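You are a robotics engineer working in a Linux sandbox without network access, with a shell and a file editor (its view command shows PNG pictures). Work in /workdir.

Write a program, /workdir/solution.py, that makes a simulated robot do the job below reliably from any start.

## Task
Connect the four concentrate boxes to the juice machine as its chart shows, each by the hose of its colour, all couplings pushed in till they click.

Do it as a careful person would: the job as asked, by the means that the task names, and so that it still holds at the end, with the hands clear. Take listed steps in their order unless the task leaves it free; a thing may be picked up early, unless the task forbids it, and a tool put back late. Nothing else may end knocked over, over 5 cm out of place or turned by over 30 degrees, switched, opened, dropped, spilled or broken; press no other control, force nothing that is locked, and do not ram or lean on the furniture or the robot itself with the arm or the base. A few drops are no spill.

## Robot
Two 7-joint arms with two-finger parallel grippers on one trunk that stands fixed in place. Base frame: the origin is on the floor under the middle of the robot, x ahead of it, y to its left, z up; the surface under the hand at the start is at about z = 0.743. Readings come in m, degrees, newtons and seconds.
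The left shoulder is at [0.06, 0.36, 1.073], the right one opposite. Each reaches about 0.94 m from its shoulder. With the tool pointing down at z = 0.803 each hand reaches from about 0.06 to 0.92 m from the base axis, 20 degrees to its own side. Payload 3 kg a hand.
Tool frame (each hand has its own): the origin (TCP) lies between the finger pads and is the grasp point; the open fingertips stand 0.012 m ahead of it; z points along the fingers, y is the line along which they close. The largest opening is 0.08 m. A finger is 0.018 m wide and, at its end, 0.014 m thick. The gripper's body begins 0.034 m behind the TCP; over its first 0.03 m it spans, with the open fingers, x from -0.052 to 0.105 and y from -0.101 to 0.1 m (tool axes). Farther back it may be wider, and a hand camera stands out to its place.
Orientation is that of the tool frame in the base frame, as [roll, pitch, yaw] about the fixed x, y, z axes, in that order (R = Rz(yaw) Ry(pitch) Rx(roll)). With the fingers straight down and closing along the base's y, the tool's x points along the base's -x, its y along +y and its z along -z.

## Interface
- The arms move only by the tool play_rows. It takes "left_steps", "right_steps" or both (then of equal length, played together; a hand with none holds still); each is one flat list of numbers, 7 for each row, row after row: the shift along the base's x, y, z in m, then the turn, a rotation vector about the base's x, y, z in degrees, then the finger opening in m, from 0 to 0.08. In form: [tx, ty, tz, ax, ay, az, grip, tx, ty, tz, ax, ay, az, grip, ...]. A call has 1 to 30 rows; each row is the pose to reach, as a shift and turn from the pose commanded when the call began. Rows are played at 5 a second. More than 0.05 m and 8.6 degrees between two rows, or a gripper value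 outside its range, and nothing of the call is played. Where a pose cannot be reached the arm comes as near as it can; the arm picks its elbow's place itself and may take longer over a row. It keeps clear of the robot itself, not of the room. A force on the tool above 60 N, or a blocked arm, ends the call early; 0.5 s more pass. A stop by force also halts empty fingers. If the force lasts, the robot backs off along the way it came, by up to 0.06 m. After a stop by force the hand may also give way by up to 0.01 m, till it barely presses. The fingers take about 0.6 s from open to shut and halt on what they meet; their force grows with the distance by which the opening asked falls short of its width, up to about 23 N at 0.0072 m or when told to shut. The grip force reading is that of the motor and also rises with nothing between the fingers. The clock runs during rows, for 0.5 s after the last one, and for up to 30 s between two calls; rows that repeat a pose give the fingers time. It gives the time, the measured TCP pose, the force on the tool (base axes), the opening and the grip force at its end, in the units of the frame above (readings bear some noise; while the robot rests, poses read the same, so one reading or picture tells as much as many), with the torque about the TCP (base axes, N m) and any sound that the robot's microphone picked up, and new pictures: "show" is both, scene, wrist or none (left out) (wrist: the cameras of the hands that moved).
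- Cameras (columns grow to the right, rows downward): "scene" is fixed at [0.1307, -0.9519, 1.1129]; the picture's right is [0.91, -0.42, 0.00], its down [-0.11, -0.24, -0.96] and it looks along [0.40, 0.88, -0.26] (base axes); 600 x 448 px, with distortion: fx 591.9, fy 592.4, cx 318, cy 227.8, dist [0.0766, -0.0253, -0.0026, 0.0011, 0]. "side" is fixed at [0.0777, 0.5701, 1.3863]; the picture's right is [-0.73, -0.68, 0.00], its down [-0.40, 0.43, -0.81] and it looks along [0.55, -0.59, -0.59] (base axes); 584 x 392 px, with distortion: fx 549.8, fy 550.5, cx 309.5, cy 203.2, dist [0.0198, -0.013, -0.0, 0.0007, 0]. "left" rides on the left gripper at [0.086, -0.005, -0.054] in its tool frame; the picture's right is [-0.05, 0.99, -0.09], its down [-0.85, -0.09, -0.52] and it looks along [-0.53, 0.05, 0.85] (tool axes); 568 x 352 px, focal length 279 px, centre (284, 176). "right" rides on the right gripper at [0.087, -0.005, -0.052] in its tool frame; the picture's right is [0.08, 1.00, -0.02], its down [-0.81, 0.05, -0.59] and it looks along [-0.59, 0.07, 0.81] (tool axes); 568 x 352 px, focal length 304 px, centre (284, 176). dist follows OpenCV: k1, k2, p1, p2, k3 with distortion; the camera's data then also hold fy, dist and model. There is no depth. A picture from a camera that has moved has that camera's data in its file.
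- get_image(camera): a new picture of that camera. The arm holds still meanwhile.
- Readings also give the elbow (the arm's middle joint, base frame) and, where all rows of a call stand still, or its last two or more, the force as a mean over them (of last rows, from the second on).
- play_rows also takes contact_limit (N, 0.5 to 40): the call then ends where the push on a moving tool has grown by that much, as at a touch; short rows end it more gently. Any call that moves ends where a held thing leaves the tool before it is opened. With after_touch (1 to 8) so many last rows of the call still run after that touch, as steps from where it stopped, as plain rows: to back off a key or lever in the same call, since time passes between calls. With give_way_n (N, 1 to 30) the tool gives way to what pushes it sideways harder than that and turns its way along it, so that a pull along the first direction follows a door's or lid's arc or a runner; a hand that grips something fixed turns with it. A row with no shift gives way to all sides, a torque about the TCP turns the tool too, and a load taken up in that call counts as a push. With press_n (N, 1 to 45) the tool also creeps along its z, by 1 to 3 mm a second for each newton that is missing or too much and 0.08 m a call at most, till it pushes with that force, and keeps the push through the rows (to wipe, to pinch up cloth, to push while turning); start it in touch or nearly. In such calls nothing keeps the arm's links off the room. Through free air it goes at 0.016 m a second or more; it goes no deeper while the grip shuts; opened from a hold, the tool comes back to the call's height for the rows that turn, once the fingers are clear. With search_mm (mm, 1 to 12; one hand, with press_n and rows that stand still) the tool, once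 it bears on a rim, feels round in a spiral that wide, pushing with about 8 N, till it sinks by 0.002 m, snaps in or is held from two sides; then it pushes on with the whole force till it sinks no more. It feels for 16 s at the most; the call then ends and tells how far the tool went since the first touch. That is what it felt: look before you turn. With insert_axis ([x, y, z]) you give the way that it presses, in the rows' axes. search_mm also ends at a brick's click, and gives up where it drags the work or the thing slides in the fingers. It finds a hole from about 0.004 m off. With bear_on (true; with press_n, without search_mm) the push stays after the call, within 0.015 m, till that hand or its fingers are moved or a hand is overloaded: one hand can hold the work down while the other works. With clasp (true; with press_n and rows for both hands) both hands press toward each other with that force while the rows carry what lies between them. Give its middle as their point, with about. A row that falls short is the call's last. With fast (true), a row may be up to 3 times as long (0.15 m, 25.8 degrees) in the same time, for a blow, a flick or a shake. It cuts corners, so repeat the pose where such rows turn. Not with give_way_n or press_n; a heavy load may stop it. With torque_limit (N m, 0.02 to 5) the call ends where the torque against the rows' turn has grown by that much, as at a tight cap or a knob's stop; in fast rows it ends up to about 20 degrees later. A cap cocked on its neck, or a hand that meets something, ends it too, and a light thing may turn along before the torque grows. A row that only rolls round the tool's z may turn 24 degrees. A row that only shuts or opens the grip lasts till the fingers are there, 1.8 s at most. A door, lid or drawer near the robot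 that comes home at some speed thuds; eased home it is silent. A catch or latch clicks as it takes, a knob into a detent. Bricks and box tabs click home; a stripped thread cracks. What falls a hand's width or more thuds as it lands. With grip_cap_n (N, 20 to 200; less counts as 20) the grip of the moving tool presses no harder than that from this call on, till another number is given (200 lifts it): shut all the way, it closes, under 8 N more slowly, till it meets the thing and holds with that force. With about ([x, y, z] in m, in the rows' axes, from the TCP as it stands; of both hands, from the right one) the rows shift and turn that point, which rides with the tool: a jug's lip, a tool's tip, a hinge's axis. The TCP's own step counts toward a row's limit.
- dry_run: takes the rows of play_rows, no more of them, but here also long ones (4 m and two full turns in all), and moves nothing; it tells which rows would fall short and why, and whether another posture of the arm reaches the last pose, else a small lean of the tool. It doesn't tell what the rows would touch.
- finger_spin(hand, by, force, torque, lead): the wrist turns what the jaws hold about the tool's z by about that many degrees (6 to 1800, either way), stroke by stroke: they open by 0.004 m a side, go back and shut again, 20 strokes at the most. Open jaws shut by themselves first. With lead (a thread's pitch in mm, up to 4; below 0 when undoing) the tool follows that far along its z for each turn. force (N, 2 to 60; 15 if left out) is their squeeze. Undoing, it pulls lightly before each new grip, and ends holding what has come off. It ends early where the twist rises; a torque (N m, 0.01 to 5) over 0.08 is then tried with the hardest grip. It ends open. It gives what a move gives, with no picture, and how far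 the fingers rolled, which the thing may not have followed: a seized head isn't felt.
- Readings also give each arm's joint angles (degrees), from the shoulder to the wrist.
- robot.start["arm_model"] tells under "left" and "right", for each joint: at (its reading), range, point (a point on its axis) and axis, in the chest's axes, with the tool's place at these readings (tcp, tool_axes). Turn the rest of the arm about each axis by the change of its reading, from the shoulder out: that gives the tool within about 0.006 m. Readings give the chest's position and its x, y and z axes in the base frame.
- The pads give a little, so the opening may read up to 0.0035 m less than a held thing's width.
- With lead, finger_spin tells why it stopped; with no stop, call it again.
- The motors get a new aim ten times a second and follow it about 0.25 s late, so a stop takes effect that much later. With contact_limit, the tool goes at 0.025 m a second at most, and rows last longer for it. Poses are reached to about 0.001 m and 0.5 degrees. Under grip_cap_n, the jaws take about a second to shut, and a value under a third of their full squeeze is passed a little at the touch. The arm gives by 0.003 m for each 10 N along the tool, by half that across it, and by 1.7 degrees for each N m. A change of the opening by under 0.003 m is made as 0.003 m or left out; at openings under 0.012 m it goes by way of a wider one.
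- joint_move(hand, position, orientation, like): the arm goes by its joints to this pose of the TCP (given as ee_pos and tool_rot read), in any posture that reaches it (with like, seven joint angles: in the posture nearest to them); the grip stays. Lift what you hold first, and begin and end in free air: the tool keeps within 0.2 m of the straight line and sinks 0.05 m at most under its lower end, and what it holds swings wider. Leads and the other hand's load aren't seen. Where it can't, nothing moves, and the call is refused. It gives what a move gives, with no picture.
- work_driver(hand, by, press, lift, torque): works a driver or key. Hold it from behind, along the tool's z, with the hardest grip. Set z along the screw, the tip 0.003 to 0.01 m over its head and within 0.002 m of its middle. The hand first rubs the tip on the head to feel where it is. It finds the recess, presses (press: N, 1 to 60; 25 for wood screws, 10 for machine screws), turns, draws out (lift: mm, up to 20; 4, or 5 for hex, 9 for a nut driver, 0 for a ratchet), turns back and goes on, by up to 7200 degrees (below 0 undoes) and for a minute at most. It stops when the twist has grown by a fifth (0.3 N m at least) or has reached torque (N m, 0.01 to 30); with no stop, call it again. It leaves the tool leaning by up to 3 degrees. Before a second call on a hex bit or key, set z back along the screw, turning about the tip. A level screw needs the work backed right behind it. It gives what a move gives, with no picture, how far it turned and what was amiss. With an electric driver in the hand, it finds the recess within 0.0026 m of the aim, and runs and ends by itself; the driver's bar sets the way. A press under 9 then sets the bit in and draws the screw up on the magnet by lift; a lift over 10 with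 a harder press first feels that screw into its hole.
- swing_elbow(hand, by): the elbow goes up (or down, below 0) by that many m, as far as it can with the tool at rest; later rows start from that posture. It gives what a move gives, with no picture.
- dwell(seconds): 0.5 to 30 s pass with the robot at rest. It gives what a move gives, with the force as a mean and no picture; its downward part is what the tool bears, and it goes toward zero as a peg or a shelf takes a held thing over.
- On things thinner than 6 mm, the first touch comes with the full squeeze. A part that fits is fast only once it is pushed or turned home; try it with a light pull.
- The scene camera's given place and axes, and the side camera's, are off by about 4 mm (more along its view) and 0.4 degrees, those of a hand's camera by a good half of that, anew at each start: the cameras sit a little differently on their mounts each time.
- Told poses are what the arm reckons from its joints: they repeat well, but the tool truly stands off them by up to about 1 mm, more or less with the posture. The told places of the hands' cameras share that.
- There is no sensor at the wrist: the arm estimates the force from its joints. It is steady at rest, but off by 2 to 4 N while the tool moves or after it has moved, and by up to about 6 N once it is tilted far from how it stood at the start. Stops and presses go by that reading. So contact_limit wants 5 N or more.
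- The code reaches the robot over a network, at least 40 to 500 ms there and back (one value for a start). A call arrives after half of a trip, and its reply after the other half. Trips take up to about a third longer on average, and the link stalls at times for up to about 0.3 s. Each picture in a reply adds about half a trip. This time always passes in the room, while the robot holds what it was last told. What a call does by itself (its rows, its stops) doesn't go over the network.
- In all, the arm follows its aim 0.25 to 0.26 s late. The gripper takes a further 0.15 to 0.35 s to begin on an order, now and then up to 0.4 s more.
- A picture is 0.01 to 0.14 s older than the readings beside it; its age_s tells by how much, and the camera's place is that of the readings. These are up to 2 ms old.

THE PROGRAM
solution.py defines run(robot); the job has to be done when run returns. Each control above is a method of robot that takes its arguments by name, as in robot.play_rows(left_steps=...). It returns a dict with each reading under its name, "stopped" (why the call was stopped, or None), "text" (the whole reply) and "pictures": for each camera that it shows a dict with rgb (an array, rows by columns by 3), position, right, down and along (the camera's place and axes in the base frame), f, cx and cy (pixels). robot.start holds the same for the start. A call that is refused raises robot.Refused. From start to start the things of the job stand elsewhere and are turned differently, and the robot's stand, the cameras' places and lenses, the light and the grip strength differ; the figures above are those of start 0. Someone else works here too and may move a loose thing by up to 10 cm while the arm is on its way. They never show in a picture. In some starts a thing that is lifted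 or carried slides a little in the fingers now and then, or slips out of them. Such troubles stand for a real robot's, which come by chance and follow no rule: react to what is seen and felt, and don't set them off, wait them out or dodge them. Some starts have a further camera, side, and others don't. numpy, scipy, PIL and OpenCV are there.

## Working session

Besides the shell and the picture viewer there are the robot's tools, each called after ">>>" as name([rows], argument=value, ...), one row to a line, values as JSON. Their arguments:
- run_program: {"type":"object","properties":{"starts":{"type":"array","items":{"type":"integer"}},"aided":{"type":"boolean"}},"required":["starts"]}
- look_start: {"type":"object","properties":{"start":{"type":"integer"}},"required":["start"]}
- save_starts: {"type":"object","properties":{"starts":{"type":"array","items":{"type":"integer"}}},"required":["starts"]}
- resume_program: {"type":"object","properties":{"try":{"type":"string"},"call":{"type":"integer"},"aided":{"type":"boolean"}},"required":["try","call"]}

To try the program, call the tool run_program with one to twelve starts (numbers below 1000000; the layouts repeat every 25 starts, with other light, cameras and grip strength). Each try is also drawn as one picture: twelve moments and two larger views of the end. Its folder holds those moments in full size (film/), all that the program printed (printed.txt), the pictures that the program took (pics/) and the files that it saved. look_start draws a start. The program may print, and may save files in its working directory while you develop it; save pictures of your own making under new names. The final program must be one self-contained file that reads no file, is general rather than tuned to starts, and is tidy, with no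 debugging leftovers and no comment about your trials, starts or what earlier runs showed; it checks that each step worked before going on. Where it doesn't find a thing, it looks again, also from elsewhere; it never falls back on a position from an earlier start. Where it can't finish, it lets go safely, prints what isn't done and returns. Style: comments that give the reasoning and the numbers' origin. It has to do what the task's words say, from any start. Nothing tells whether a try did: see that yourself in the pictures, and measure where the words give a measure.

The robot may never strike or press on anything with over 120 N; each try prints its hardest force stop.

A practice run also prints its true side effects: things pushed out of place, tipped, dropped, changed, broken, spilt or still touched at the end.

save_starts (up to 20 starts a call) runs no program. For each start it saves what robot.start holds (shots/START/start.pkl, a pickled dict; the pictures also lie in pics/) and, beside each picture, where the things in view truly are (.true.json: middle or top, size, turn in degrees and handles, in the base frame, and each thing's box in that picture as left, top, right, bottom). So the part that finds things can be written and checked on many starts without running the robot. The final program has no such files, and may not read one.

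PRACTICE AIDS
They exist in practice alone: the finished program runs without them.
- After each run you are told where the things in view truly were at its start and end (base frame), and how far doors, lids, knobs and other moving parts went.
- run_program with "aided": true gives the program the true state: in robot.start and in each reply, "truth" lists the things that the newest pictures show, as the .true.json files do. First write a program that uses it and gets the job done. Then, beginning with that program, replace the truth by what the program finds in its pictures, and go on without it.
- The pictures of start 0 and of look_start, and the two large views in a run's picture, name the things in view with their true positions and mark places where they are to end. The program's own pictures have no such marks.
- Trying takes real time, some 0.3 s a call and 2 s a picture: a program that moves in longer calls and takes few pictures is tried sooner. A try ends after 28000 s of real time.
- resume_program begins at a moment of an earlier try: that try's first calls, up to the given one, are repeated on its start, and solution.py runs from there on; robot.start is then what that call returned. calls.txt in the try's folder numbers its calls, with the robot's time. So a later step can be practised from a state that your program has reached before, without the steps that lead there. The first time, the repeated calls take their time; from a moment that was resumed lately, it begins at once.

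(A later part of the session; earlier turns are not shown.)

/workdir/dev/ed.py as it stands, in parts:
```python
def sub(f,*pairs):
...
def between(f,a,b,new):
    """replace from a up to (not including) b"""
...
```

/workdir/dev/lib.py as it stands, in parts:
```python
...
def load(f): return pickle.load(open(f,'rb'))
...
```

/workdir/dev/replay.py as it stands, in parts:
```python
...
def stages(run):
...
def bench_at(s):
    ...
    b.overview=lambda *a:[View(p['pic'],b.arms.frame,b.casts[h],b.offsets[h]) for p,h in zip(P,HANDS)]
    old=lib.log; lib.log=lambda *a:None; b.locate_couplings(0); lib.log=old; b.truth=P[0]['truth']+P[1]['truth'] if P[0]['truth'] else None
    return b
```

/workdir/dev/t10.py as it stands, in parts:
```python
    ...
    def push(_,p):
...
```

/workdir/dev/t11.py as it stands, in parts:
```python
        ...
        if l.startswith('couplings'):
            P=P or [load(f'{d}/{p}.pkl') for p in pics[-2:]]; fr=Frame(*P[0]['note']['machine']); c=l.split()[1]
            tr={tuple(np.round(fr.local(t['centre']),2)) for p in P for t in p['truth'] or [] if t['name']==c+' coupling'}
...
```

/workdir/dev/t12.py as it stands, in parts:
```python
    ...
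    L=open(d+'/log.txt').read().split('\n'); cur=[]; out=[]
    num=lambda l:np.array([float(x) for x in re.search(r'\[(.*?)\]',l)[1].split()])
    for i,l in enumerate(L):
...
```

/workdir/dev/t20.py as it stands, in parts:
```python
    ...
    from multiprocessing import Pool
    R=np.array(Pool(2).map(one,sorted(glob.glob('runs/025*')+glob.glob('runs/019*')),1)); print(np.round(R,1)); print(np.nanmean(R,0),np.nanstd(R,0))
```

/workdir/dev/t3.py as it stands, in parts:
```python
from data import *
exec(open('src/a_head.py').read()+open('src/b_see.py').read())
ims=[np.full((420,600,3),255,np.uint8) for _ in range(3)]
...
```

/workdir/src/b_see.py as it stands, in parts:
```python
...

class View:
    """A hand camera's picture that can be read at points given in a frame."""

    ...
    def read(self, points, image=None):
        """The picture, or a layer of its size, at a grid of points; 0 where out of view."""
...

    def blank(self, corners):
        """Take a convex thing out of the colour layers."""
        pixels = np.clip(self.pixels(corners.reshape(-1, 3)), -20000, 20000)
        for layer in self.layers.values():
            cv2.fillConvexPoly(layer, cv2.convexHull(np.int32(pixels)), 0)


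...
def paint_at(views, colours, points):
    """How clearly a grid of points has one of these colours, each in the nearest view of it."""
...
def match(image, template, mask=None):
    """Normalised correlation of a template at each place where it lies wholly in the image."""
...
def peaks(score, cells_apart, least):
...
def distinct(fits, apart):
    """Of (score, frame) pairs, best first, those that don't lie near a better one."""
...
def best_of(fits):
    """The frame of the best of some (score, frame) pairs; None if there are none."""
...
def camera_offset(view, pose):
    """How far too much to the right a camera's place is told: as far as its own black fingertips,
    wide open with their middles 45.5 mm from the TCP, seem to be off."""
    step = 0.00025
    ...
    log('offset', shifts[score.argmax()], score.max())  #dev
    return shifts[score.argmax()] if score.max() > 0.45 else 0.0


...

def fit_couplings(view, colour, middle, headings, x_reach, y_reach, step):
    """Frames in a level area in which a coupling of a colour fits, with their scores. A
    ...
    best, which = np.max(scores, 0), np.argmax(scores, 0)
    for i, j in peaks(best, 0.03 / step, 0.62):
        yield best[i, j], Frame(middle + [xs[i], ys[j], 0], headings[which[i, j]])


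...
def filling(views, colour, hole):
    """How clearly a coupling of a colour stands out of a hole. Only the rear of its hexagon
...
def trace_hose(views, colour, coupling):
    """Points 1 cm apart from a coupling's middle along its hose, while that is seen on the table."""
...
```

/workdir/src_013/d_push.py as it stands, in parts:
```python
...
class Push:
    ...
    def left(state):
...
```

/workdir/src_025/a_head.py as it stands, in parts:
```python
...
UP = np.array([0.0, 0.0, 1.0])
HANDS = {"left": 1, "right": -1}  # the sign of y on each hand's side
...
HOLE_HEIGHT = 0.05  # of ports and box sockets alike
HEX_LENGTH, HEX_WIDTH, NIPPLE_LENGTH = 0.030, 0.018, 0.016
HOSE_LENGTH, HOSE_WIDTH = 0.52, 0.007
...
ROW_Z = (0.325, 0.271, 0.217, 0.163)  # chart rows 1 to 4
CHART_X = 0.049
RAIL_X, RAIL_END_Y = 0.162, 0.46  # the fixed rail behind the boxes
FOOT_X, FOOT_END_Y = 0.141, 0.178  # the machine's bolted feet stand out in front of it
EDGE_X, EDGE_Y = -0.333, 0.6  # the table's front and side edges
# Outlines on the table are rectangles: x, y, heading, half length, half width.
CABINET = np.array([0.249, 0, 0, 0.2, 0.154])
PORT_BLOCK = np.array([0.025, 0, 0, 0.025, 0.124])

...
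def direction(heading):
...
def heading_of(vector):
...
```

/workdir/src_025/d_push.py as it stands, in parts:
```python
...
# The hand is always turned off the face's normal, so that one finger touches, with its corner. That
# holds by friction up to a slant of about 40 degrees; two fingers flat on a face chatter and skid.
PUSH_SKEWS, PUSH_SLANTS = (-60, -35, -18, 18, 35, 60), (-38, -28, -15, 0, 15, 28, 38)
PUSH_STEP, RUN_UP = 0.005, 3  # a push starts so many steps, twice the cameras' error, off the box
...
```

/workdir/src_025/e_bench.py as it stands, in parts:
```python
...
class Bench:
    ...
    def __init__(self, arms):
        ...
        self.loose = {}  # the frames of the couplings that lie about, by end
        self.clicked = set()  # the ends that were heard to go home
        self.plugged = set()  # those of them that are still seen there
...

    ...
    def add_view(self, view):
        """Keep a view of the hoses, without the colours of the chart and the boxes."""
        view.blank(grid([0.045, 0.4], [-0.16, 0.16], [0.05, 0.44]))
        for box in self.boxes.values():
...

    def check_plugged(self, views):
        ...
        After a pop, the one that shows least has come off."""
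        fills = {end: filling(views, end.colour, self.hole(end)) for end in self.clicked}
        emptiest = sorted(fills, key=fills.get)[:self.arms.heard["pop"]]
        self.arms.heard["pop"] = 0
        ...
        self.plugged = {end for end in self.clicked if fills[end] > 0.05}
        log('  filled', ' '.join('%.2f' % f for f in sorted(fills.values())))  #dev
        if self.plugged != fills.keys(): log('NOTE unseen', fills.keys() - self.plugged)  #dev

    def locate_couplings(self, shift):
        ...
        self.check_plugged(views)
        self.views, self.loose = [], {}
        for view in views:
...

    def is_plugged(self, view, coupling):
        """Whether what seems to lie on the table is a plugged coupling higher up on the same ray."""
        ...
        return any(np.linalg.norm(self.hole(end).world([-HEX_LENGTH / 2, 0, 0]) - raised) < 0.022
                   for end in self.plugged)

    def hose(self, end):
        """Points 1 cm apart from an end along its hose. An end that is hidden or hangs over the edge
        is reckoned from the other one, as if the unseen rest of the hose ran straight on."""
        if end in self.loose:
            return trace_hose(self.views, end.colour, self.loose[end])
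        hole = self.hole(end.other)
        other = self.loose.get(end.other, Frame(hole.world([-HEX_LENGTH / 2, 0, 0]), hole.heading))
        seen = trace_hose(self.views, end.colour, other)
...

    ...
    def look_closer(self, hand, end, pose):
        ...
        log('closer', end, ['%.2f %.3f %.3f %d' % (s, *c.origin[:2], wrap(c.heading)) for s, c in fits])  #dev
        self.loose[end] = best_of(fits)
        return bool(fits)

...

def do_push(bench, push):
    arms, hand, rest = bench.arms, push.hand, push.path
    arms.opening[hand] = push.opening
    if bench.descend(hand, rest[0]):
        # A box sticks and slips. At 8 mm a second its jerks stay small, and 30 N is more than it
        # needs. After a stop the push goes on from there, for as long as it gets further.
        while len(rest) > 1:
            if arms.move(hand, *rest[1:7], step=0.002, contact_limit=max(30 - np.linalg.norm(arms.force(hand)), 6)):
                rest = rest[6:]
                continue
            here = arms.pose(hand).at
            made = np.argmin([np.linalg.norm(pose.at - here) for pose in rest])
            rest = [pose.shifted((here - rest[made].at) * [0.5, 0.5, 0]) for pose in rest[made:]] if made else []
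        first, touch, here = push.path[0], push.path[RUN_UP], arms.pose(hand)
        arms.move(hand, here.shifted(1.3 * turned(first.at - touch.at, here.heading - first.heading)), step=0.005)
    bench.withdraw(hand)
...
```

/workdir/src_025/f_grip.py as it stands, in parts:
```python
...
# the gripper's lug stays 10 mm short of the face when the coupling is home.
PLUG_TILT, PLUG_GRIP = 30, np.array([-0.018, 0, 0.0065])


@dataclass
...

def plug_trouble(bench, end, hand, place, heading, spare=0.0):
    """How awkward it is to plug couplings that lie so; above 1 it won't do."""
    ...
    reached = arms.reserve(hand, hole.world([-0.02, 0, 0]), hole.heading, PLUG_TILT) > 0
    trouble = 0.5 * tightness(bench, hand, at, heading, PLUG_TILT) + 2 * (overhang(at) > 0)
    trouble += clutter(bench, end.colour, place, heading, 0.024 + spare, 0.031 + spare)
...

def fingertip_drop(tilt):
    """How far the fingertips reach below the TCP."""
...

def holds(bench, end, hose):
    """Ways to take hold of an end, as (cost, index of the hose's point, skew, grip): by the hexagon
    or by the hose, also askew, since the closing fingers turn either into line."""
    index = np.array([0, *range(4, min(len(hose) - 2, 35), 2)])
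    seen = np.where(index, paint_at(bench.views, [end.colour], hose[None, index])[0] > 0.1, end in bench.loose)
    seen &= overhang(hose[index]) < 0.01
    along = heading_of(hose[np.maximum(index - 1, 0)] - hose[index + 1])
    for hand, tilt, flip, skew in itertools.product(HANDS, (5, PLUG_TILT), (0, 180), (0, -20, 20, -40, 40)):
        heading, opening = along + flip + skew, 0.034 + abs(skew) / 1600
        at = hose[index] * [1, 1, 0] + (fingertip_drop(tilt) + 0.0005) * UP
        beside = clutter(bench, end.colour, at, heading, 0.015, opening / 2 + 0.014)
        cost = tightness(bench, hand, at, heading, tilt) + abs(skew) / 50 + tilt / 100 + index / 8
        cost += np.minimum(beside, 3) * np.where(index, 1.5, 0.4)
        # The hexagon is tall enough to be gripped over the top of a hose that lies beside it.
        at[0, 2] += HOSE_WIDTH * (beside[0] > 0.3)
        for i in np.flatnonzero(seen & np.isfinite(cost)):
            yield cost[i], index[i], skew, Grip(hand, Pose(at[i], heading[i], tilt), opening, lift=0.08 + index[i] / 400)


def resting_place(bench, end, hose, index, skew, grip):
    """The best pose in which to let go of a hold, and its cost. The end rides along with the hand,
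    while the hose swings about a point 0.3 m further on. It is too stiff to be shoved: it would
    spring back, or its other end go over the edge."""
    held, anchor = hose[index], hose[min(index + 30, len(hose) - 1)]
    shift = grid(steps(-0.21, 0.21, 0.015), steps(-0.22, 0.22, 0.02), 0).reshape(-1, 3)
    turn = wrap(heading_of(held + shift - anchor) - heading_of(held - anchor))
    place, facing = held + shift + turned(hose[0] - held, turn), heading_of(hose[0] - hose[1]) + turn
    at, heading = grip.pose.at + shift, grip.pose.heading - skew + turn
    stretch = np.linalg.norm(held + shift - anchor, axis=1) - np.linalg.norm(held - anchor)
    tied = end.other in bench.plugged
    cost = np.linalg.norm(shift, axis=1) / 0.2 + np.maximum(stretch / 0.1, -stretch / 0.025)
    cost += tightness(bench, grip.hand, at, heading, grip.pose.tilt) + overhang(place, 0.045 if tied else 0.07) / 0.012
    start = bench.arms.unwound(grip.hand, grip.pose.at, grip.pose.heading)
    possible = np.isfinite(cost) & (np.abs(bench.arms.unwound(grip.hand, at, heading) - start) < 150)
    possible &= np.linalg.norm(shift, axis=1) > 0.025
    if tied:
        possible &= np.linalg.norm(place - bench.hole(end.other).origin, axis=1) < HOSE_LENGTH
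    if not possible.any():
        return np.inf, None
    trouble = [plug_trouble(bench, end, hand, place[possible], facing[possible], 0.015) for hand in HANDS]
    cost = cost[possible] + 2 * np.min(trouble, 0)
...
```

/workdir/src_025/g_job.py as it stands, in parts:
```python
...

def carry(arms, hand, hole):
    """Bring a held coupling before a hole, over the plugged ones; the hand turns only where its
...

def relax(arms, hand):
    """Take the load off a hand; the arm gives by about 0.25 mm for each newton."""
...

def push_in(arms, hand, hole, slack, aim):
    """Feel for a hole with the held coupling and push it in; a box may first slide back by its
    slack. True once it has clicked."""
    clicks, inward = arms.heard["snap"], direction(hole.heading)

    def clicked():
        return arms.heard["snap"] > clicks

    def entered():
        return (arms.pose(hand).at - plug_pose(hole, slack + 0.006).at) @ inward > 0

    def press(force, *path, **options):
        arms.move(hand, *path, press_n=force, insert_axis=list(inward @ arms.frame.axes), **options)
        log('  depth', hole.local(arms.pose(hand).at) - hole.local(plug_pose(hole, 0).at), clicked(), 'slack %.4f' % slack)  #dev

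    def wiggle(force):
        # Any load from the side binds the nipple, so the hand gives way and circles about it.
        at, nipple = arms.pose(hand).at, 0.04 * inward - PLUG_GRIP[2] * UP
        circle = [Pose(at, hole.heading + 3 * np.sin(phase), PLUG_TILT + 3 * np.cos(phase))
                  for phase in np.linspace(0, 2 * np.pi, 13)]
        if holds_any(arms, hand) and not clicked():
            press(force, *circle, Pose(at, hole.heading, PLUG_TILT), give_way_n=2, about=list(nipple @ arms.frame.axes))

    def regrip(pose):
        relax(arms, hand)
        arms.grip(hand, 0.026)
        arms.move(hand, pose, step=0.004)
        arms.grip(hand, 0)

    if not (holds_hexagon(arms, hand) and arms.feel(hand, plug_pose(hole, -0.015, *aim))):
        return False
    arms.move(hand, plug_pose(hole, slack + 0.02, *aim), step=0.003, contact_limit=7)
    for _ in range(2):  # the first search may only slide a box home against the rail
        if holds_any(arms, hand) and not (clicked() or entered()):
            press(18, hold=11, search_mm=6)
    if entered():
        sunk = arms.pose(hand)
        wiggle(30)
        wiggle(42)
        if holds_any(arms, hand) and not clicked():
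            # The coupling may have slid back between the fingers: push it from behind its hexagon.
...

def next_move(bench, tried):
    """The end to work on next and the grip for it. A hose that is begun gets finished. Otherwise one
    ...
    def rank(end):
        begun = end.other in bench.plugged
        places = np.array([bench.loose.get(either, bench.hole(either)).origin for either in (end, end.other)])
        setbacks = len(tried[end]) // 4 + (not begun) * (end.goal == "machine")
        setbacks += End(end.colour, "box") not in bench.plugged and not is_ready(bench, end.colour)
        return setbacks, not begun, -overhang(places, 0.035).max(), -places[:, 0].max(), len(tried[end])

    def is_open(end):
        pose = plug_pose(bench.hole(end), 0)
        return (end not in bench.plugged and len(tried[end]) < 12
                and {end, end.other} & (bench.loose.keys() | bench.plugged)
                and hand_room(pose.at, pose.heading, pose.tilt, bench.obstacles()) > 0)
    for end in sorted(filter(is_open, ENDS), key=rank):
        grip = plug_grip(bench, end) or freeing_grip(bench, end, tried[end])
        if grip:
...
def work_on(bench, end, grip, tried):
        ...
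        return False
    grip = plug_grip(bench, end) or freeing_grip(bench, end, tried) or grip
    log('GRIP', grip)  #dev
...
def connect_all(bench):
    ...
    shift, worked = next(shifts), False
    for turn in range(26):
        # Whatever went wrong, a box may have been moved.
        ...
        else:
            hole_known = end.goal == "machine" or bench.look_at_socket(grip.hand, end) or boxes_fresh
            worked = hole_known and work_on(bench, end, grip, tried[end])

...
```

```bash
cd /workdir && cat > dev/t22.py <<'EOF'
# gap after hexagon holds by skew
import glob,re,sys
for d in sorted(glob.glob('runs/%s*'%sys.argv[1])):
    L=open(d+'/log.txt').read().split('\n'); H=[]; out=[]
    for i,l in enumerate(L):
        if l.startswith(('NEXT','closer')): H=[]
        m=re.match(r'  hold (\S+) \+ (\S+) at (\d+) skew (\S+)',l)
        if m: H.append((float(m[1])+float(m[2]),int(m[3]),int(m[4])))
        if l.startswith('GRIP') and '->' in l and H:
            _,k,s=min(H); g=[float(m[1]) for x in L[i:i+8] if (m:=re.search(r' c\d+ t\S+ %s .* g (\S+)'%l.split()[1][0],x))]
            out.append('i%d s%d g%.1f'%(k,s,1000*min(g)))
    print(d[-3:],' | '.join(out))
EOF
python dev/t22.py 025; dev/sum.sh 025 | cut -c1-900
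```

```text
401 i0 s0 g16.6 | i0 s0 g16.6 | i14 s40 g4.9 | i0 s-40 g17.7 | i0 s0 g17.2 | i0 s20 g17.2 | i0 s0 g16.6 | i0 s-40 g17.2 | i6 s0 g5.2 | i0 s-40 g17.2 | i30 s0 g4.9 | i4 s0 g5.5 | i0 s0 g17.2 | i0 s0 g18.2 | i0 s-40 g16.9 | i0 s0 g16.9 | i0 s0 g18.5 | i6 s0 g5.2
404 i8 s40 g5.6 | i0 s-40 g17.1 | i0 s0 g17.4 | i0 s0 g17.4 | i0 s0 g17.1 | i10 s0 g33.9 | i0 s-20 g17.1 | i0 s0 g17.4
405 i0 s40 g17.5 | i4 s40 g5.7 | i0 s0 g17.3 | i4 s0 g5.7 | i0 s0 g17.5
406 i0 s0 g17.4 | i34 s0 g5.6 | i8 s-40 g5.6 | i0 s-40 g17.0 | i0 s-20 g17.7 | i0 s-20 g17.4 | i4 s0 g5.6 | i26 s0 g5.6 | i0 s0 g17.4 | i6 s20 g5.6 | i22 s0 g5.9 | i18 s-40 g5.6 | i12 s-20 g5.9 | i4 s-20 g0.0 | i4 s-20 g0.0
408 i6 s40 g5.3 | i0 s0 g16.9 | i0 s0 g17.3 | i0 s0 g17.1 | i0 s0 g17.5 | i0 s-20 g17.3 | i0 s-20 g18.8 | i8 s-40 g5.5 | i0 s0 g17.3 | i0 s0 g17.3 | i8 s0 g5.5 | i0 s0 g17.5
410 i34 s40 g4.0 | i0 s-20 g16.5 | i0 s40 g31.4 | i16 s0 g4.6 | i0 s0 g16.5 | i0 s0 g16.5 | i0 s0 g16.5 | i0 s0 g16.5 | i0 s0 g16.5
412 i0 s0 g17.1 | i22 s0 g5.3 | i0 s-40 g30.4 | i4 s-40 g5.6 | i0 s0 g17.1 | i0 s0 g16.8 | i0 s0 g17.1 | i0 s0 g17.1 | i0 s0 g17.1 | i0 s0 g17.1 | i24 s0 g5.3 | i18 s-40 g5.6 | i0 s-40 g31.5 | i12 s0 g5.6
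413 
415 i0 s-40 g30.4 | i0 s40 g17.4 | i12 s0 g5.5 | i0 s0 g17.2 | i0 s-20 g17.4 | i0 s0 g17.0 | i6 s0 g5.7 | i0 s0 g17.4 | i4 s0 g5.3 | i10 s0 g5.7 | i22 s-20 g5.7 | i16 s0 g5.7 | i22 s0 g5.7
416 i8 s-20 g5.7 | i0 s0 g17.2 | i18 s-40 g5.5 | i0 s0 g0.0 | i0 s0 g0.0 | i12 s0 g4.8 | i0 s0 g17.2 | i4 s0 g5.5 | i0 s0 g16.8 | i8 s0 g5.5 | i0 s0 g16.8 | i4 s-40 g5.7
419 i0 s0 g17.0 | i0 s0 g17.0 | i10 s40 g4.5 | i0 s0 g17.0 | i0 s0 g16.5 | i4 s0 g5.0 | i0 s0 g16.5 | i0 s-20 g16.5 | i0 s0 g17.0 | i4 s0 g5.0
424 i4 s40 g5.8 | i12 s40 g58.3 | i22 s-40 g5.8 | i12 s0 g33.8 | i16 s0 g0.0 | i0 s0 g17.6 | i0 s0 g17.3 | i0 s0 g17.3 | i6 s0 g5.8 | i8 s0 g6.1 | i10 s0 g0.0 | i14 s0 g0.0 | i18 s0 g0.0 | i20 s0 g6.1 | i0 s0 g17.6
== runs/025_start401 real 13:41:07 real 14:32:34  untwist 5 reach 8
Po Py Pg Po | c60 yb Rfree | c76 yb R + | c95 ym Lfree | c109 ym R + | c127 om Rfree | c141 pb Rfree | c157 pb Rfree | c173 ob reach174! reach174! Rfree | c189 pb R - + hooked hooked | c213 pm Lfree | c227 pm R + | c245 gb R - + hooked hooked reach266! reach267! | c270 gm Rfree | c284 gm L - - regrip NONE! | c315 gm Rfree | c330 gm Rfree | c344 ob Rfree | c360 gm Rfree | c375 ob Rfree | c391 ob reach392! reach392! Lfree | c407 gm Rfree | c421 gm Rfree | c435 gm L + reach449! reach450! | c453 om Rfree | c467 om R - - regrip NONE! | c498 om Lfree
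== runs/025_start404 real 13:40:30 real 14:02:24  untwist 3 reach 2
Po Py Pp | c47 yb reach48! reach48! Lfree | c63 yb R + | c82 ym Rfree | c96 ym R - + | c114 ob Lfree | c130 ob Lfree | c146 ob L - + | c167 om Rfree | c182 om Rfree TAKE! Pg Pp | c210 om Rfree | c224 om L + | c242 gb Lfree | c258 gb L + | c278 gm L + | c295 none | c301 none | c307 none | c313 none
== runs/025_start405 real 13:40:30 real 14:01:24  untwist 2 reach 0
Po Py Pg Pp Py | c75 ob Lfree | c91 ob L - + | c111 om Lfree | c125 om L - + | c143 yb R - + hooked | c165 ym Rfree | c179 ym R + | c197 pb R - + | c217 pm Lfree | c231 pm R + | c248 gb R + | c267 gm Rfree | c281 gm R +
== runs/025_start406 real 13:40:30 real 14:23:39  untwist 6 reach 6
Po Pp Po Pp Po Pp Po Py Pg Py Pg Pg Pg | c139 gb Lfree | c155 pb R - - + hooked hooked | c180 pm Lfree | c195 pm Rfree | c209 pm R - + | c227 ob Lfree | c243 ob Lfree | c260 ob Lfree | c277 ob Lfree | c293 gb L - - NONE! | c321 gb L - - NONE! Pg | c357 gb reach358! reach358! Rfree | c374 yb Rfree | c390 yb R - OVER404! - regrip NONE! | c423 yb Rfree | c439 yb R + | c457 ym R - + | c476 gm L + | c493 gb reach494! reach494! | c501 gb reach502! reach502! Rfree | c518 gb | c526 gb Lfree | c544 om Lfree | c558 gb Pg | c577 gb Lfree TAKE! | c593 gb Lfree TAKE!
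== runs/025_start408 real 13:41:41 real 14:13:49  untwist 1 reach 0
Po Py Po Py Po Pp | c78 pb Rfree | c94 ob L - + | c115 om R - + | c133 pb R - - + hooked | c155 pm Rfree | c169 pm R + | c187 yb R - + | c207 ym Lfree | c221 ym Lfree | c235 ym R - + | c254 gb Rfree | c270 gb Lfree | c287 gb Lfree | c303 gb Rfree | c319 gm Rfree | c333 gm R + | c350 gb Lfree | c366 gb Lfree | c383 gb Rfree | c399 gb L - +
== runs/025_start410 real 13:41:04 real 14:17:21  untwist 3 reach 2
Pg Pp Py Pp Py Py | c73 ob Lfree | c89 ob Lfree | c105 ob L - + | c125 om Lfree TAKE! | c139 om Rfree | c154 om L - - + | c174 pb L - - + hooked hooked | c199 pm Lfree | c214 pm R - + | c233 gb Lfree | c249 yb reach250! reach250! Lfree | c265 yb R - - + | c286 ym R - - + | c305 gb Rfree | c321 gb R - - NONE! Pg | c357 gb L - + | c376 gm Rfree | c390 gm L +
== runs/025_start412 real 13:41:46 real 14:17:35  untwist 2 reach 0
Pg Py Po Pp Py | c58 pb Rfree | c74 pb R - - + | c95 pm Rfree | c109 pm Rfree TAKE! | c123 pm Rfree | c137 pm R - - + | c156 ob Lfree | c172 ob L - + | c192 om Lfree | c206 om L - + | c226 yb R - - + | c247 ym Lfree | c261 ym Rfree | c275 ym R - - + | c294 gb Rfree | c310 gm Rfree | c324 gm R - + | c342 none | c348 gb Lfree | c365 gb Rfree | c381 gb Rfree TAKE! | c397 gb Rfree | c413 gb L - - +
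== runs/025_start413 real 13:40:30 real 13:41:07  untwist 0 reach 0

== runs/025_start415 real 13:41:04 real 14:14:51  untwist 8 reach 0
Po Pp Pg Py | c51 yb R TAKE! | c67 yb R TAKE! | c83 yb R TAKE! | c99 yb R TAKE! | c115 ob Lfree TAKE! | c131 ob L + | c150 om Rfree | c164 om R - - regrip NONE! | c194 om Lfree | c208 om Rfree | c222 pb Rfree | c239 pb R + hooked hooked hooked | c264 pm Lfree | c278 pm R + | c295 gb L + | c315 gm Lfree | c329 gm Lfree | c343 gm R + | c359 om Lfree | c374 om Lfree | c388 om R + | c406 ym Rfree | c420 ym Lfree | c435 ym Lfree | c449 none | c455 none
== runs/025_start416 real 13:41:41 real 14:28:58  untwist 6 reach 2
Po Py Po Py Pg Pp Pg Pg Pg Pg Pg Pg Pg Pg | c146 ob Lfree | c162 pb Rfree | c178 pb R - + | c198 pm Rfree | c212 pm Rfree TAKE! | c226 pm Rfree TAKE! | c241 pm Lfree | c255 yb Rfree | c271 ob Lfree | c287 ob L - + | c306 om Rfree | c320 om L - - + reach336! reach337! | c340 yb R - + | c360 ym Rfree | c375 ym R TAKE! | c388 ym R TAKE! | c401 ym R TAKE! | c414 ym R TAKE! | c427 ym R TAKE! | c440 ym R TAKE! | c453 ym R TAKE! | c466 pm Lfree | c480 pm R - - - - regrip NONE! | c513 pm Lfree | c527 pm L - - regrip NONE! | c557 ym R - - - - regrip NONE!
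== runs/025_start419 real 13:41:06 real 14:15:30  untwist 6 reach 0
Pg Py Po Py Po | c71 gb Lfree | c87 ob Lfree | c103 ob L - + | c123 om Lfree | c137 om L - + | c155 pb Rfree | c172 pb R - - NONE! Pg Pg | c217 pb R - - NONE! | c245 pb R - - NONE! | c273 yb Rfree | c289 yb Rfree | c305 yb R + | c324 ym Rfree | c338 ym Rfree | c352 ym R + | c369 gb Lfree | c385 gb L + | c404 gm L + | c422 pm Rfree | c436 pm R - + | c455 pb R - - +
== runs/025_start424 real 13:41:43 real 14:14:37  untwist 2 reach 0
Po Py Po Py Pg Pp | c79 gb R OVER92! + | c98 gm L + | c115 pb Rfree | c131 ob Lfree TAKE! | c146 ob Rfree | c162 ob Lfree TAKE! | c177 ob Lfree TAKE! | c193 pb R + hooked hooked | c216 pm Rfree | c230 pm Rfree | c244 pm R - - regrip + | c270 yb Rfree | c286 yb R + hooked hooked hooked | c311 ym Lfree | c325 ym R + | c343 om Lfree | c357 om R + | c373 ob Rfree TAKE! | c389 ob Rfree TAKE! | c405 ob Rfree TAKE! | c421 ob Lfree | c438 ob Lfree | c454 ob L +
```

```bash
cd /workdir && cat > dev/t23.py <<'EOF'
# other couplings behind leaning grips, and how high the hand stopped
from replay import *
seen=set()
for d in sorted(glob.glob('runs/025*')+glob.glob('runs/019*')):
    L=open(d+'/log.txt').read().split('\n')
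    for s in stages(d[5:]):
        if not s['grip']: continue
        m=re.search(r'\((\S+) (\S+) (\S+) h(\S+) t(\d+)',s['grip'])
        if not m: continue
        x,y,z,h,t=map(float,m.groups())
        if t<25: continue
        P=[load(f"{d}/{p}.pkl") for p in s['pics']]; fr=Frame(*P[0]['note']['machine']); g=Frame(np.array([x,y,0]),h)
        i=L.index(s['grip']); zs=[float(re.search(r'\[(.*?)\]',l)[1].split()[2]) for l in L[i:i+6] if "'contact_limit': 7" in l]
        for c in {tuple(t['centre']) for p in P for t in p['truth'] or [] if 'coupling' in t['name']}:
            l=g.local(fr.local(c))
            if -.17<l[0]<-.04 and abs(l[1])<.07 and l[2]<.03 and zs:
                o='%s %s z%d stop %.1f'%(d[-3:],np.int32(l*1000),z*1000,(zs[0]-z)*1000)
                if o not in seen: print(o); seen.add(o)
EOF
python dev/t23.py | sort -k5,5 | awk '{print}' | sed 's/  */ /g' | sort -t' ' -k7 | paste - - -
```

```text
208 [-66 -28 9] z15 stop -0.1	416 [-55 14 8] z15 stop -0.1	224 [-52 -20 8] z15 stop -0.2
401 [-44 58 9] z15 stop -0.2	310 [-108 60 9] z22 stop -0.3	310 [-120 -35 9] z15 stop -0.3
310 [-90 21 9] z15 stop -0.3	419 [-87 -68 8] z15 stop -0.3	200 [-97 -20 9] z22 stop -0.4
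213 [-114 33 9] z15 stop -0.4	219 [-153 -47 8] z15 stop -0.4	410 [-103 33 8] z15 stop -0.4
410 [-59 -19 8] z15 stop -0.4	208 [-105 26 9] z15 stop -0.5	208 [-158 53 9] z15 stop -0.5
419 [-62 3 8] z15 stop -0.6	305 [-103 -60 8] z15 stop -0.7	416 [-122 63 8] z15 stop -0.7
416 [-68 0 8] z15 stop -0.7	404 [-147 -13 8] z15 stop -0.8	216 [-42 -10 8] z15 stop 0.0
401 [-139 9 10] z15 stop 0.0	204 [-80 22 9] z15 stop 0.1	208 [-98 25 9] z22 stop 0.1
204 [-45 -37 9] z15 stop 0.2	415 [-46 -53 9] z15 stop 0.2	415 [-149 -30 9] z15 stop 0.3
200 [-96 -64 9] z15 stop 0.4	216 [-166 61 8] z15 stop 0.4	404 [-51 -55 7] z15 stop 0.4
419 [-156 20 8] z15 stop 0.4	301 [-84 38 8] z15 stop 0.5	406 [-120 -33 8] z15 stop 0.5
410 [-42 -50 8] z15 stop 0.5	415 [-169 33 9] z15 stop 0.5	424 [-147 -46 8] z15 stop 0.5
224 [-156 -24 8] z15 stop 0.6	224 [-83 -17 9] z15 stop 0.6	404 [-141 23 8] z15 stop 0.6
404 [-59 45 8] z15 stop 0.6	406 [-61 25 8] z15 stop 0.8	200 [-46 -14 9] z15 stop 0.9
204 [-47 -57 10] z15 stop 0.9	415 [-130 -10 9] z15 stop 0.9	410 [-51 9 8] z15 stop 1.0
204 [-139 0 9] z15 stop 1.7	204 [-53 -12 9] z15 stop 1.7	424 [-60 -16 8] z15 stop 10.9
406 [-77 -7 8] z15 stop 2.8	315 [-104 -17 11] z15 stop 3.2	216 [-96 38 8] z15 stop 4.3
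410 [-162 20 8] z15 stop 6.7	410 [-97 4 8] z15 stop 6.7	415 [-108 -14 8] z15 stop 7.2
415 [-109 -14 9] z15 stop 7.6	415 [-109 -15 9] z15 stop 7.6	
```

```bash
cd /workdir && cat > /tmp/e.py <<'EOF'
import sys; sys.path.insert(0,'dev')
from ed import *
sub('a_head.py','CHART_X = 0.049','CHART_X = 0.046','RAIL_END_Y = 0.162','RAIL_END_Y = 0.159','FOOT_END_Y = 0.141','FOOT_END_Y = 0.138','EDGE_Y = -0.333','EDGE_Y = -0.336',
 '[0.249, 0, 0, 0.2, 0.154]','[0.246, 0, 0, 0.2, 0.154]','[0.025, 0, 0, 0.025, 0.124]','[0.023, 0, 0, 0.023, 0.124]')
sub('b_see.py','''    def blank(self, corners):
        """Take a convex thing out of the colour layers."""
        pixels = np.clip(self.pixels(corners.reshape(-1, 3)), -20000, 20000)
        for layer in self.layers.values():
            cv2.fillConvexPoly(layer, cv2.convexHull(np.int32(pixels)), 0)
''','''    def blank(self, corners, keep=None):
        """Take a convex thing out of the colour layers, or out of all but one."""
        pixels = np.clip(self.pixels(corners.reshape(-1, 3)), -20000, 20000)
        for colour in self.layers.keys() - {keep}:
            cv2.fillConvexPoly(self.layers[colour], cv2.convexHull(np.int32(pixels)), 0)
''',
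'''    wide open with their middles 45.5 mm from the TCP, seem to be off."""''','''    wide open with their middles 45.5 mm from the TCP, seem to be off, beyond their usual -0.8 mm."""''',
'return shifts[score.argmax()] if','return shifts[score.argmax()] + 0.0008 if',
'def fit_couplings(view, colour, middle, headings, x_reach, y_reach, step):','def fit_couplings(view, colour, middle, headings, x_reach, y_reach, step, least=SURE_COUPLING):',
'peaks(best, 0.03 / step, 0.62)','peaks(best, 0.03 / step, least)',
'''class View:''','''SURE_COUPLING = 0.62  # the match of a bare piece of hose stays below this


class View:''')
sub('d_push.py','(-38, -28, -15, 0, 15, 28, 38)','(-28, -15, 0, 15, 28)','about 40 degrees','about 30 degrees')
sub('e_bench.py','''        self.clicked = set()''','''        self.hidden = {}  # the same for one that is only reckoned from its hose
        self.half_in = set()  # the ends that stand in their holes without having clicked
        self.clicked = set()''',
'grid([0.045, 0.4]','grid([0.042, 0.4]',
'''        fills = {end: filling(views, end.colour, self.hole(end)) for end in self.clicked}
        emptiest = sorted(fills, key=fills.get)[:self.arms.heard["pop"]]''','''        fills = {end: filling(views, end.colour, self.hole(end)) for end in ENDS}
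        emptiest = sorted(self.clicked, key=fills.get)[:self.arms.heard["pop"]]''',
'''        log('  filled', ' '.join('%.2f' % f for f in sorted(fills.values())))  #dev
        if self.plugged != fills.keys(): log('NOTE unseen', fills.keys() - self.plugged)  #dev
''','''        self.half_in = {end for end in ENDS if fills[end] > 0.3} - self.clicked
        log('  filled', ' '.join('%.2f' % fills[e] + '*' * (e in self.clicked) for e in ENDS))  #dev
        if self.plugged != self.clicked: log('NOTE unseen', self.clicked - self.plugged)  #dev
        if self.half_in: log('NOTE half', self.half_in)  #dev
''')
between('e_bench.py','''        self.views, self.loose = [], {}''','    def is_plugged','''        self.views, self.loose, self.hidden = [], {}, {}
        for view in views:
            self.add_view(view)
        for colour in {end.colour for end in ENDS if end not in self.plugged}:
            self.locate_ends(colour)
        self.half_in -= self.loose.keys()
        self.mark_couplings()

    def locate_ends(self, colour):
        """Find the loose ends of one hose; the one further left is to go to the hole further left."""
        ends = sorted((end for end in ENDS if end.colour == colour and end not in self.plugged), key=self.side)
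        fits = [(score, coupling) for view, side in zip(self.views, HANDS.values())
                for score, coupling in fit_couplings(view, colour, np.array([-0.13, 0.28 * side, HEX_WIDTH / 2]),
                                                     steps(0, 345, 15), 0.24, 0.32, 0.002, least=0.35)
                if not self.is_plugged(view, coupling)]
        found = [coupling for score, coupling in distinct(fits, 0.04)[:len(ends)] if score > SURE_COUPLING]
        log('couplings', colour, ['%.2f %.3f %.3f %d' % (s, *c.origin[:2], wrap(c.heading)) for s, c in distinct(fits, 0.04)[:3]])  #dev
        record = self.loose
        if fits and not found and len(ends) == 2:  # the best fit is a piece of the hose, which leads to an end
            *_, before, last = trace_hose(self.views, colour, best_of(fits))
            found, record = [Frame(last + 3 * (last - before), heading_of(last - before))], self.hidden
        for coupling in found:
            rest = [other.origin for other in found if other is not coupling]
            far = rest[0] if rest else trace_hose(self.views, colour, coupling)[-1]
            record[ends[-1] if coupling.origin[1] > far[1] else ends[0]] = coupling

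    def mark_couplings(self):
        """Glare turns parts of an orange coupling yellow; they mustn't pass for another hose."""
        for view, (end, coupling) in itertools.product(self.views, self.loose.items()):
            view.blank(coupling.world(grid([-0.016, 0.016], [-0.011, 0.011], [0, 0.004])), keep=end.colour)

''')
sub('e_bench.py','''                   for end in self.plugged)

    def hose''','''                   for end in self.plugged | self.half_in)

    def hose''',
'''        if end in self.loose:
            return trace_hose(self.views, end.colour, self.loose[end])
        hole = self.hole(end.other)
        other = self.loose.get(end.other,''','''        known = self.loose | self.hidden
        if end in known:
            return trace_hose(self.views, end.colour, known[end])
        hole = self.hole(end.other)
        other = known.get(end.other,''',
'''        self.loose[end] = best_of(fits)
        return bool(fits)''','''        self.loose[end] = best_of(fits) or coupling
        self.mark_couplings()
        return bool(fits)''')
between('e_bench.py','def do_push','        first, touch, here =','''def do_push(bench, push):
    arms, hand, rest, stalls = bench.arms, push.hand, push.path, 0
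    arms.opening[hand] = push.opening
    if bench.descend(hand, rest[0]):
        # A box sticks and slips. At 8 mm a second its jerks stay small, and 40 N is more than it
        # needs. After a stop the push goes on from there, for as long as it gets further.
        while len(rest) > 1 and stalls < 2:
            if arms.move(hand, *rest[1:7], step=0.002, contact_limit=max(40 - np.linalg.norm(arms.force(hand)), 10)):
                rest, stalls = rest[6:], 0
                continue
            here = arms.pose(hand).at
            made = np.argmin([np.linalg.norm(pose.at - here) for pose in rest])
            rest = [pose.shifted((here - rest[made].at) * [0.5, 0.5, 0]) for pose in rest[made:]]
            stalls = 0 if made else stalls + 1
''')
between('f_grip.py','    trouble = 0.5 * tightness','def fingertip_drop','''    trouble = (0.5 + 50 * spare) * tightness(bench, hand, at, heading, PLUG_TILT) + 2 * (overhang(at) > 0)
    trouble += clutter(bench, end.colour, place, heading, 0.024 + spare, 0.031 + spare)
    trouble += is_camera_blocked(bench, end, at, heading)
    return np.where(no_loop & reached, trouble, np.inf)


def plug_grip(bench, end, tried):
    """The grip that takes an end straight to its hole, or None. It may be a little askew, since the
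    closing fingers turn the coupling into line. One that was tried before isn't tried again."""
    hole = bench.hole(end)
    coupling = bench.loose.get(end, hole)
    midway = (coupling.origin + hole.origin) / 2
    hands = sorted(HANDS, key=lambda hand: np.linalg.norm(bench.arms.shoulder(hand) - midway))
    if end not in bench.loose:
        return Grip(hands[0], plug_pose(hole, 0.006), OPENING) if end in bench.half_in else None
    for skew, hand in itertools.product((0, -10, 10, -20, 20), hands):
        pose = Pose(coupling.world(PLUG_GRIP), coupling.heading + skew, PLUG_TILT)
        place = Frame(pose.at, pose.heading).world(-PLUG_GRIP)
        is_new = all(np.linalg.norm(old.at - pose.at) > 0.008 or abs(wrap(old.heading - pose.heading)) > 14 for old in tried)
        if is_new and plug_trouble(bench, end, hand, place[None], np.array([pose.heading]), abs(skew) / 5000) < 1:
            return Grip(hand, pose, OPENING + abs(skew) / 2500)
    return None


''')
sub('f_grip.py','''def plug_trouble''','''def is_camera_blocked(bench, end, at, heading):
    """Whether the camera of a leaning hand, 0.1 m behind it and 1 cm up, would land on another coupling."""
    camera = at - 0.1 * direction(heading)
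    return np.any([np.linalg.norm(camera - coupling.origin, axis=1) < 0.028
                   for other, coupling in bench.loose.items() if other != end], 0)


def plug_trouble''',
'''0.0065])
''','''0.0065])
OPENING = HEX_WIDTH + 0.016  # enough for the cameras' error; any wider takes neighbours along
''')
between('f_grip.py','def holds(',None,'''def holds(bench, end, hose):
    """Ways to take hold of an end, as (cost, index of the hose's point, skew, grip): by the hexagon
    or by the hose, also askew."""
    index = np.array([0, *range(4, min(len(hose) - 2, 35), 2)])
    seen = np.where(index, paint_at(bench.views, [end.colour], hose[None, index])[0] > 0.1, end in bench.loose)
    seen &= overhang(hose[index]) < 0.01
    along = heading_of(hose[np.maximum(index - 1, 0)] - hose[index + 1])
    for hand, tilt, flip, skew in itertools.product(HANDS, (5, PLUG_TILT), (0, 180), (0, -20, 20, -40, 40)):
        heading, opening = along + flip + skew, OPENING + abs(skew) / 1600
        at = hose[index] * [1, 1, 0] + (fingertip_drop(tilt) + 0.0005) * UP
        beside = clutter(bench, end.colour, at, heading, 0.015, opening / 2 + 0.014)
        cost = tightness(bench, hand, at, heading, tilt) + (skew / 36) ** 2 + tilt / 100 + index / 8
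        cost += np.minimum(beside, 3) * np.where(index, 1.5, 0.4)
        cost += is_camera_blocked(bench, end, at, heading) * (tilt == PLUG_TILT)
        # The hexagon is tall enough to be gripped over the top of a hose that lies beside it.
        at[0, 2] += HOSE_WIDTH * (beside[0] > 0.3)
        for i in np.flatnonzero(seen & np.isfinite(cost)):
            yield cost[i], index[i], skew, Grip(hand, Pose(at[i], heading[i], tilt), opening, lift=0.08 + index[i] / 400)


def foresee(hose, index, shift, twist):
    """For shifts of a held point of a hose: how the hose turns there, how far it is drawn along, and
    where its end comes to lie and head. The hose swings about a point 0.3 m further on. A short end
    rides along with the hand and keeps 70 % of a further twist; a long one droops and trails."""
    held, anchor = hose[index], hose[min(index + 30, len(hose) - 1)]
    turn = wrap(heading_of(held + shift - anchor) - heading_of(held - anchor))
    drawn = np.linalg.norm(held + shift - anchor, axis=1) - np.linalg.norm(held - anchor)
    trailing = wrap(heading_of(hose[0] - held - shift) - heading_of(hose[0] - held))
    end_turn = turn + 0.7 * twist + ramp(index, 10, 22) * (trailing - turn)
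    place = held + shift + turned(hose[0] - held, end_turn)
    return turn + twist, drawn, place, heading_of(hose[0] - hose[1]) + end_turn


def resting_place(bench, end, hose, index, skew, grip):
    """The best pose in which to let go of a hold, and its cost."""
    moves = grid(steps(-0.21, 0.21, 0.015), steps(-0.22, 0.22, 0.02), [0] if index else [-30, 0, 30]).reshape(-1, 3)
    shift, twist = moves * [1, 1, 0], moves[:, 2]
    turn, drawn, place, facing = foresee(hose, index, shift, twist)
    at, heading = grip.pose.at + shift, grip.pose.heading - skew + turn
    tied = end.other in bench.plugged
    cost = np.linalg.norm(shift, axis=1) / 0.2 + np.abs(twist) / 50
    cost += tightness(bench, grip.hand, at, heading, grip.pose.tilt) + overhang(place, 0.045 if tied else 0.07) / 0.012
    # A hose is too stiff to be shoved, now or later on the way back to its hole: it would spring
    # back, make a loop or push its other end over the edge.
    side = bench.side(end)
    beyond = side * place[:, 1] - max(side * hose[0, 1], side * bench.hole(end).origin[1] + 0.1)
    cost += np.maximum(drawn / 0.1, -drawn / 0.025) + np.maximum(beyond, 0) / 0.08
    start = bench.arms.unwound(grip.hand, grip.pose.at, grip.pose.heading)
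    possible = (cost < 8) & (np.abs(bench.arms.unwound(grip.hand, at, heading) - start) < 150)
    possible &= np.linalg.norm(place - hose[0], axis=1) > 0.025
    if tied:
        possible &= np.linalg.norm(at - bench.hole(end.other).origin, axis=1) < HOSE_LENGTH - index / 100
    if not possible.any():
        return np.inf, None
    trouble = [plug_trouble(bench, end, hand, place[possible], facing[possible], 0.015) for hand in HANDS]
    cost = cost[possible] + 2 * np.min(trouble, 0)
    return cost.min(), Pose(at[possible][cost.argmin()], heading[possible][cost.argmin()], grip.pose.tilt)


def freeing_grip(bench, end, tried):
    """A grip that moves an end to where it can be taken for plugging, or None. Holds like those
    tried before count as worse."""
    def doubt(pose):
        return sum(1.5 for old in tried if np.linalg.norm(old.at - pose.at) < 0.025)

    hose = bench.hose(end)
    ranked = sorted(((cost + doubt(grip.pose), *rest, grip) for cost, *rest, grip in holds(bench, end, hose)),
                    key=lambda hold: hold[0])
    best, least, kinds = None, np.inf, set()
    for cost, index, skew, grip in ranked:
        kind = (index // 4, grip.hand, np.cos(np.radians(grip.pose.heading - heading_of(hose[index] - hose[index + 1]))) > 0)
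        if kind not in kinds and cost + 0.5 < least:  # hardly any move costs less than that
            kinds.add(kind)
            more, grip.set_down = resting_place(bench, end, hose, index, skew, grip)
            if cost + more < least:
                log('  hold %.2f + %.2f at %d skew %d of %d' % (cost, more, index, skew, len(hose)))  #dev
                best, least = grip, cost + more
    return best


''')
between('g_job.py','def carry','def relax','''def carry(arms, hand, hole, aim):
    """Bring a held coupling before a hole, over the plugged ones; the hand turns only where its
    corners, 0.14 m out, miss the machine and the boxes. False if it is held up or lost on the way."""
    held = arms.pose(hand)
    lifted, before = held.upright(0.1), plug_pose(hole, -0.03).upright(0.1)
    back = max(0, lifted.at[0] + 0.15) * ramp(abs(wrap(lifted.heading)), 15, 45)
    clear = lifted.shifted([-back, np.clip(before.at[1] - lifted.at[1], -back, back), 0])
    return (arms.feel(hand, held.shifted(0.025 * UP), lifted, clear, before, plug_pose(hole, -0.016, 0, 0.015))
            and holds_hexagon(arms, hand) and arms.feel(hand, plug_pose(hole, -0.015, *aim)))


''')
between('g_job.py','def push_in','def next_move','''def push_in(arms, hand, hole, slack, aim):
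    """Feel for a hole with the held coupling and push it in; a box may first slide back by its
    slack. True once it has clicked."""
    clicks, inward = arms.heard["snap"], direction(hole.heading)

    def is_pending():
        return arms.heard["snap"] == clicks and holds_any(arms, hand)

    def depth():
        return (arms.pose(hand).at - plug_pose(hole, 0).at) @ inward

    def press(force, *path, **options):
        if is_pending():
            arms.move(hand, *path, press_n=force, insert_axis=list(inward @ arms.frame.axes), **options)
            log('  depth', hole.local(arms.pose(hand).at) - hole.local(plug_pose(hole, 0).at), arms.heard["snap"] > clicks, 'slack %.4f' % slack)  #dev

    def wiggle(force):
        # Any load from the side binds the nipple, so the hand gives way and circles about it.
        at, nipple = arms.pose(hand).at, 0.04 * inward - PLUG_GRIP[2] * UP
        circle = [Pose(at, hole.heading + 3 * np.sin(phase), PLUG_TILT + 3 * np.cos(phase))
                  for phase in np.linspace(0, 2 * np.pi, 13)]
        press(force, *circle, Pose(at, hole.heading, PLUG_TILT), give_way_n=2, about=list(nipple @ arms.frame.axes))

    def regrip(pose):
        if is_pending():
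            arms.picture(hand); log('NOTE regrip')  #dev
            relax(arms, hand)
            arms.grip(hand, 0.026)
            arms.move(hand, pose, step=0.004)
            arms.grip(hand, 0)

    arms.move(hand, plug_pose(hole, slack + 0.02, *aim), step=0.003, contact_limit=7)
    # The face may be 7 mm from where it was seen, so the depth alone proves little.
    likely, surely = min(depth() + 0.005, 0.007), slack + 0.01
    inside = None
    for force in (30, 42):  # the first search may only slide a box home against the rail
        if depth() < surely:
            press(18, hold=11, search_mm=6)
            inside = arms.pose(hand) if "sank" in str(arms.last["stopped"]) else None
        elif force == 30:
            inside = arms.pose(hand)
        if inside or depth() > likely:
            wiggle(force)
    if inside:
        # The coupling may have slid back between the fingers: push it from behind its hexagon.
        regrip(inside.shifted(-0.016 * inward))
        wiggle(42)
        regrip(inside.shifted(-0.004 * inward))
    if arms.heard["snap"] == clicks:
        arms.picture(hand)  #dev
        arms.move(hand, plug_pose(hole, -0.015), step=0.005)
    return arms.heard["snap"] > clicks


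def plug(bench, end, grip):
    """Plug a held end in and let go, or else put it down: a search in vain leaves it askew in the fingers."""
    arms, hand, hole, box = bench.arms, grip.hand, bench.hole(end), bench.boxes[end.colour]
    slack = max(hind_corner(box.origin, box.heading)[1], 0) if end.goal == "box" else 0.0
    aim, half_in = next(bench.aims[end]), end in bench.half_in
    bench.clicked.discard(end)
    if not ((half_in or carry(arms, hand, hole, aim)) and push_in(arms, hand, hole, slack, aim)):
        log('plug', end, 'NONE')  #dev
        set_down(arms, hand, [plug_pose(hole, -0.09, 0, HEX_WIDTH / 2 - HOLE_HEIGHT) if half_in else grip.pose], 0.085)
        return False
    log('plug', end, 'CLICK')  #dev
    bench.clicked.add(end)
    relax(arms, hand)
    if end.goal == "box":
        x, y, _ = hole.local(arms.pose(hand).at) - hole.local(plug_pose(hole, NIPPLE_LENGTH).at)
        bench.place_box(end.colour, Frame(hole.world([min(x, slack), y, 0]), hole.heading))
    arms.grip(hand, OPENING)
    # Where the fingers have slid forward, the gripper touches the face: it backs off before it rises.
    arms.feel(hand, arms.pose(hand).shifted(0.03 * UP - 0.04 * direction(hole.heading)))
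    return True


''')
sub('g_job.py','''        places = np.array([bench.loose.get(either, bench.hole(either)).origin for either in (end, end.other)])
        setbacks = len(tried[end]) // 4 +''','''        places = np.array([bench.hose(either)[0] for either in {end, end.other} - bench.plugged])
        setbacks = len(tried[end]) // 8 +''',
'''return setbacks, not begun, -overhang''','''return setbacks, end not in bench.half_in, not begun, -overhang''',
'len(tried[end]) < 12','len(tried[end]) < 16',
'(bench.loose.keys() | bench.plugged)','{*bench.loose, *bench.hidden, *bench.half_in, *bench.plugged}',
'grip = plug_grip(bench, end) or freeing_grip(bench, end, tried[end])','grip = plug_grip(bench, end, tried[end]) or freeing_grip(bench, end, tried[end])',
'grip = plug_grip(bench, end) or freeing_grip(bench, end, tried) or grip','grip = plug_grip(bench, end, tried) or freeing_grip(bench, end, tried) or grip',
'''            hole_known = end.goal == "machine" or bench.look_at_socket(grip.hand, end) or boxes_fresh
''','''            # A hand's own camera shares its errors, so the hand that plugs looks at the socket.
            hole_known = end.goal == "machine" or grip.set_down or bench.look_at_socket(grip.hand, end) or boxes_fresh
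''','range(26)','range(32)')
EOF
python /tmp/e.py && dev/build.sh && python -c "import sys; print(sys.version)" && grep -h filled runs/025*/log.txt | awk '{print $2}' | sort | awk 'NR%12==1' | tr '\n' ' '
```

```text
1476 solution.py
3.13.15 (main, Aug  5 2026, 12:25:43) [GCC 15.3.0]
   0.11 0.15 0.20 0.24 0.38 0.48 0.57 0.67 0.69 0.71 0.73 0.75 0.78 0.82 0.87 0.94 1.00 1.00 
```

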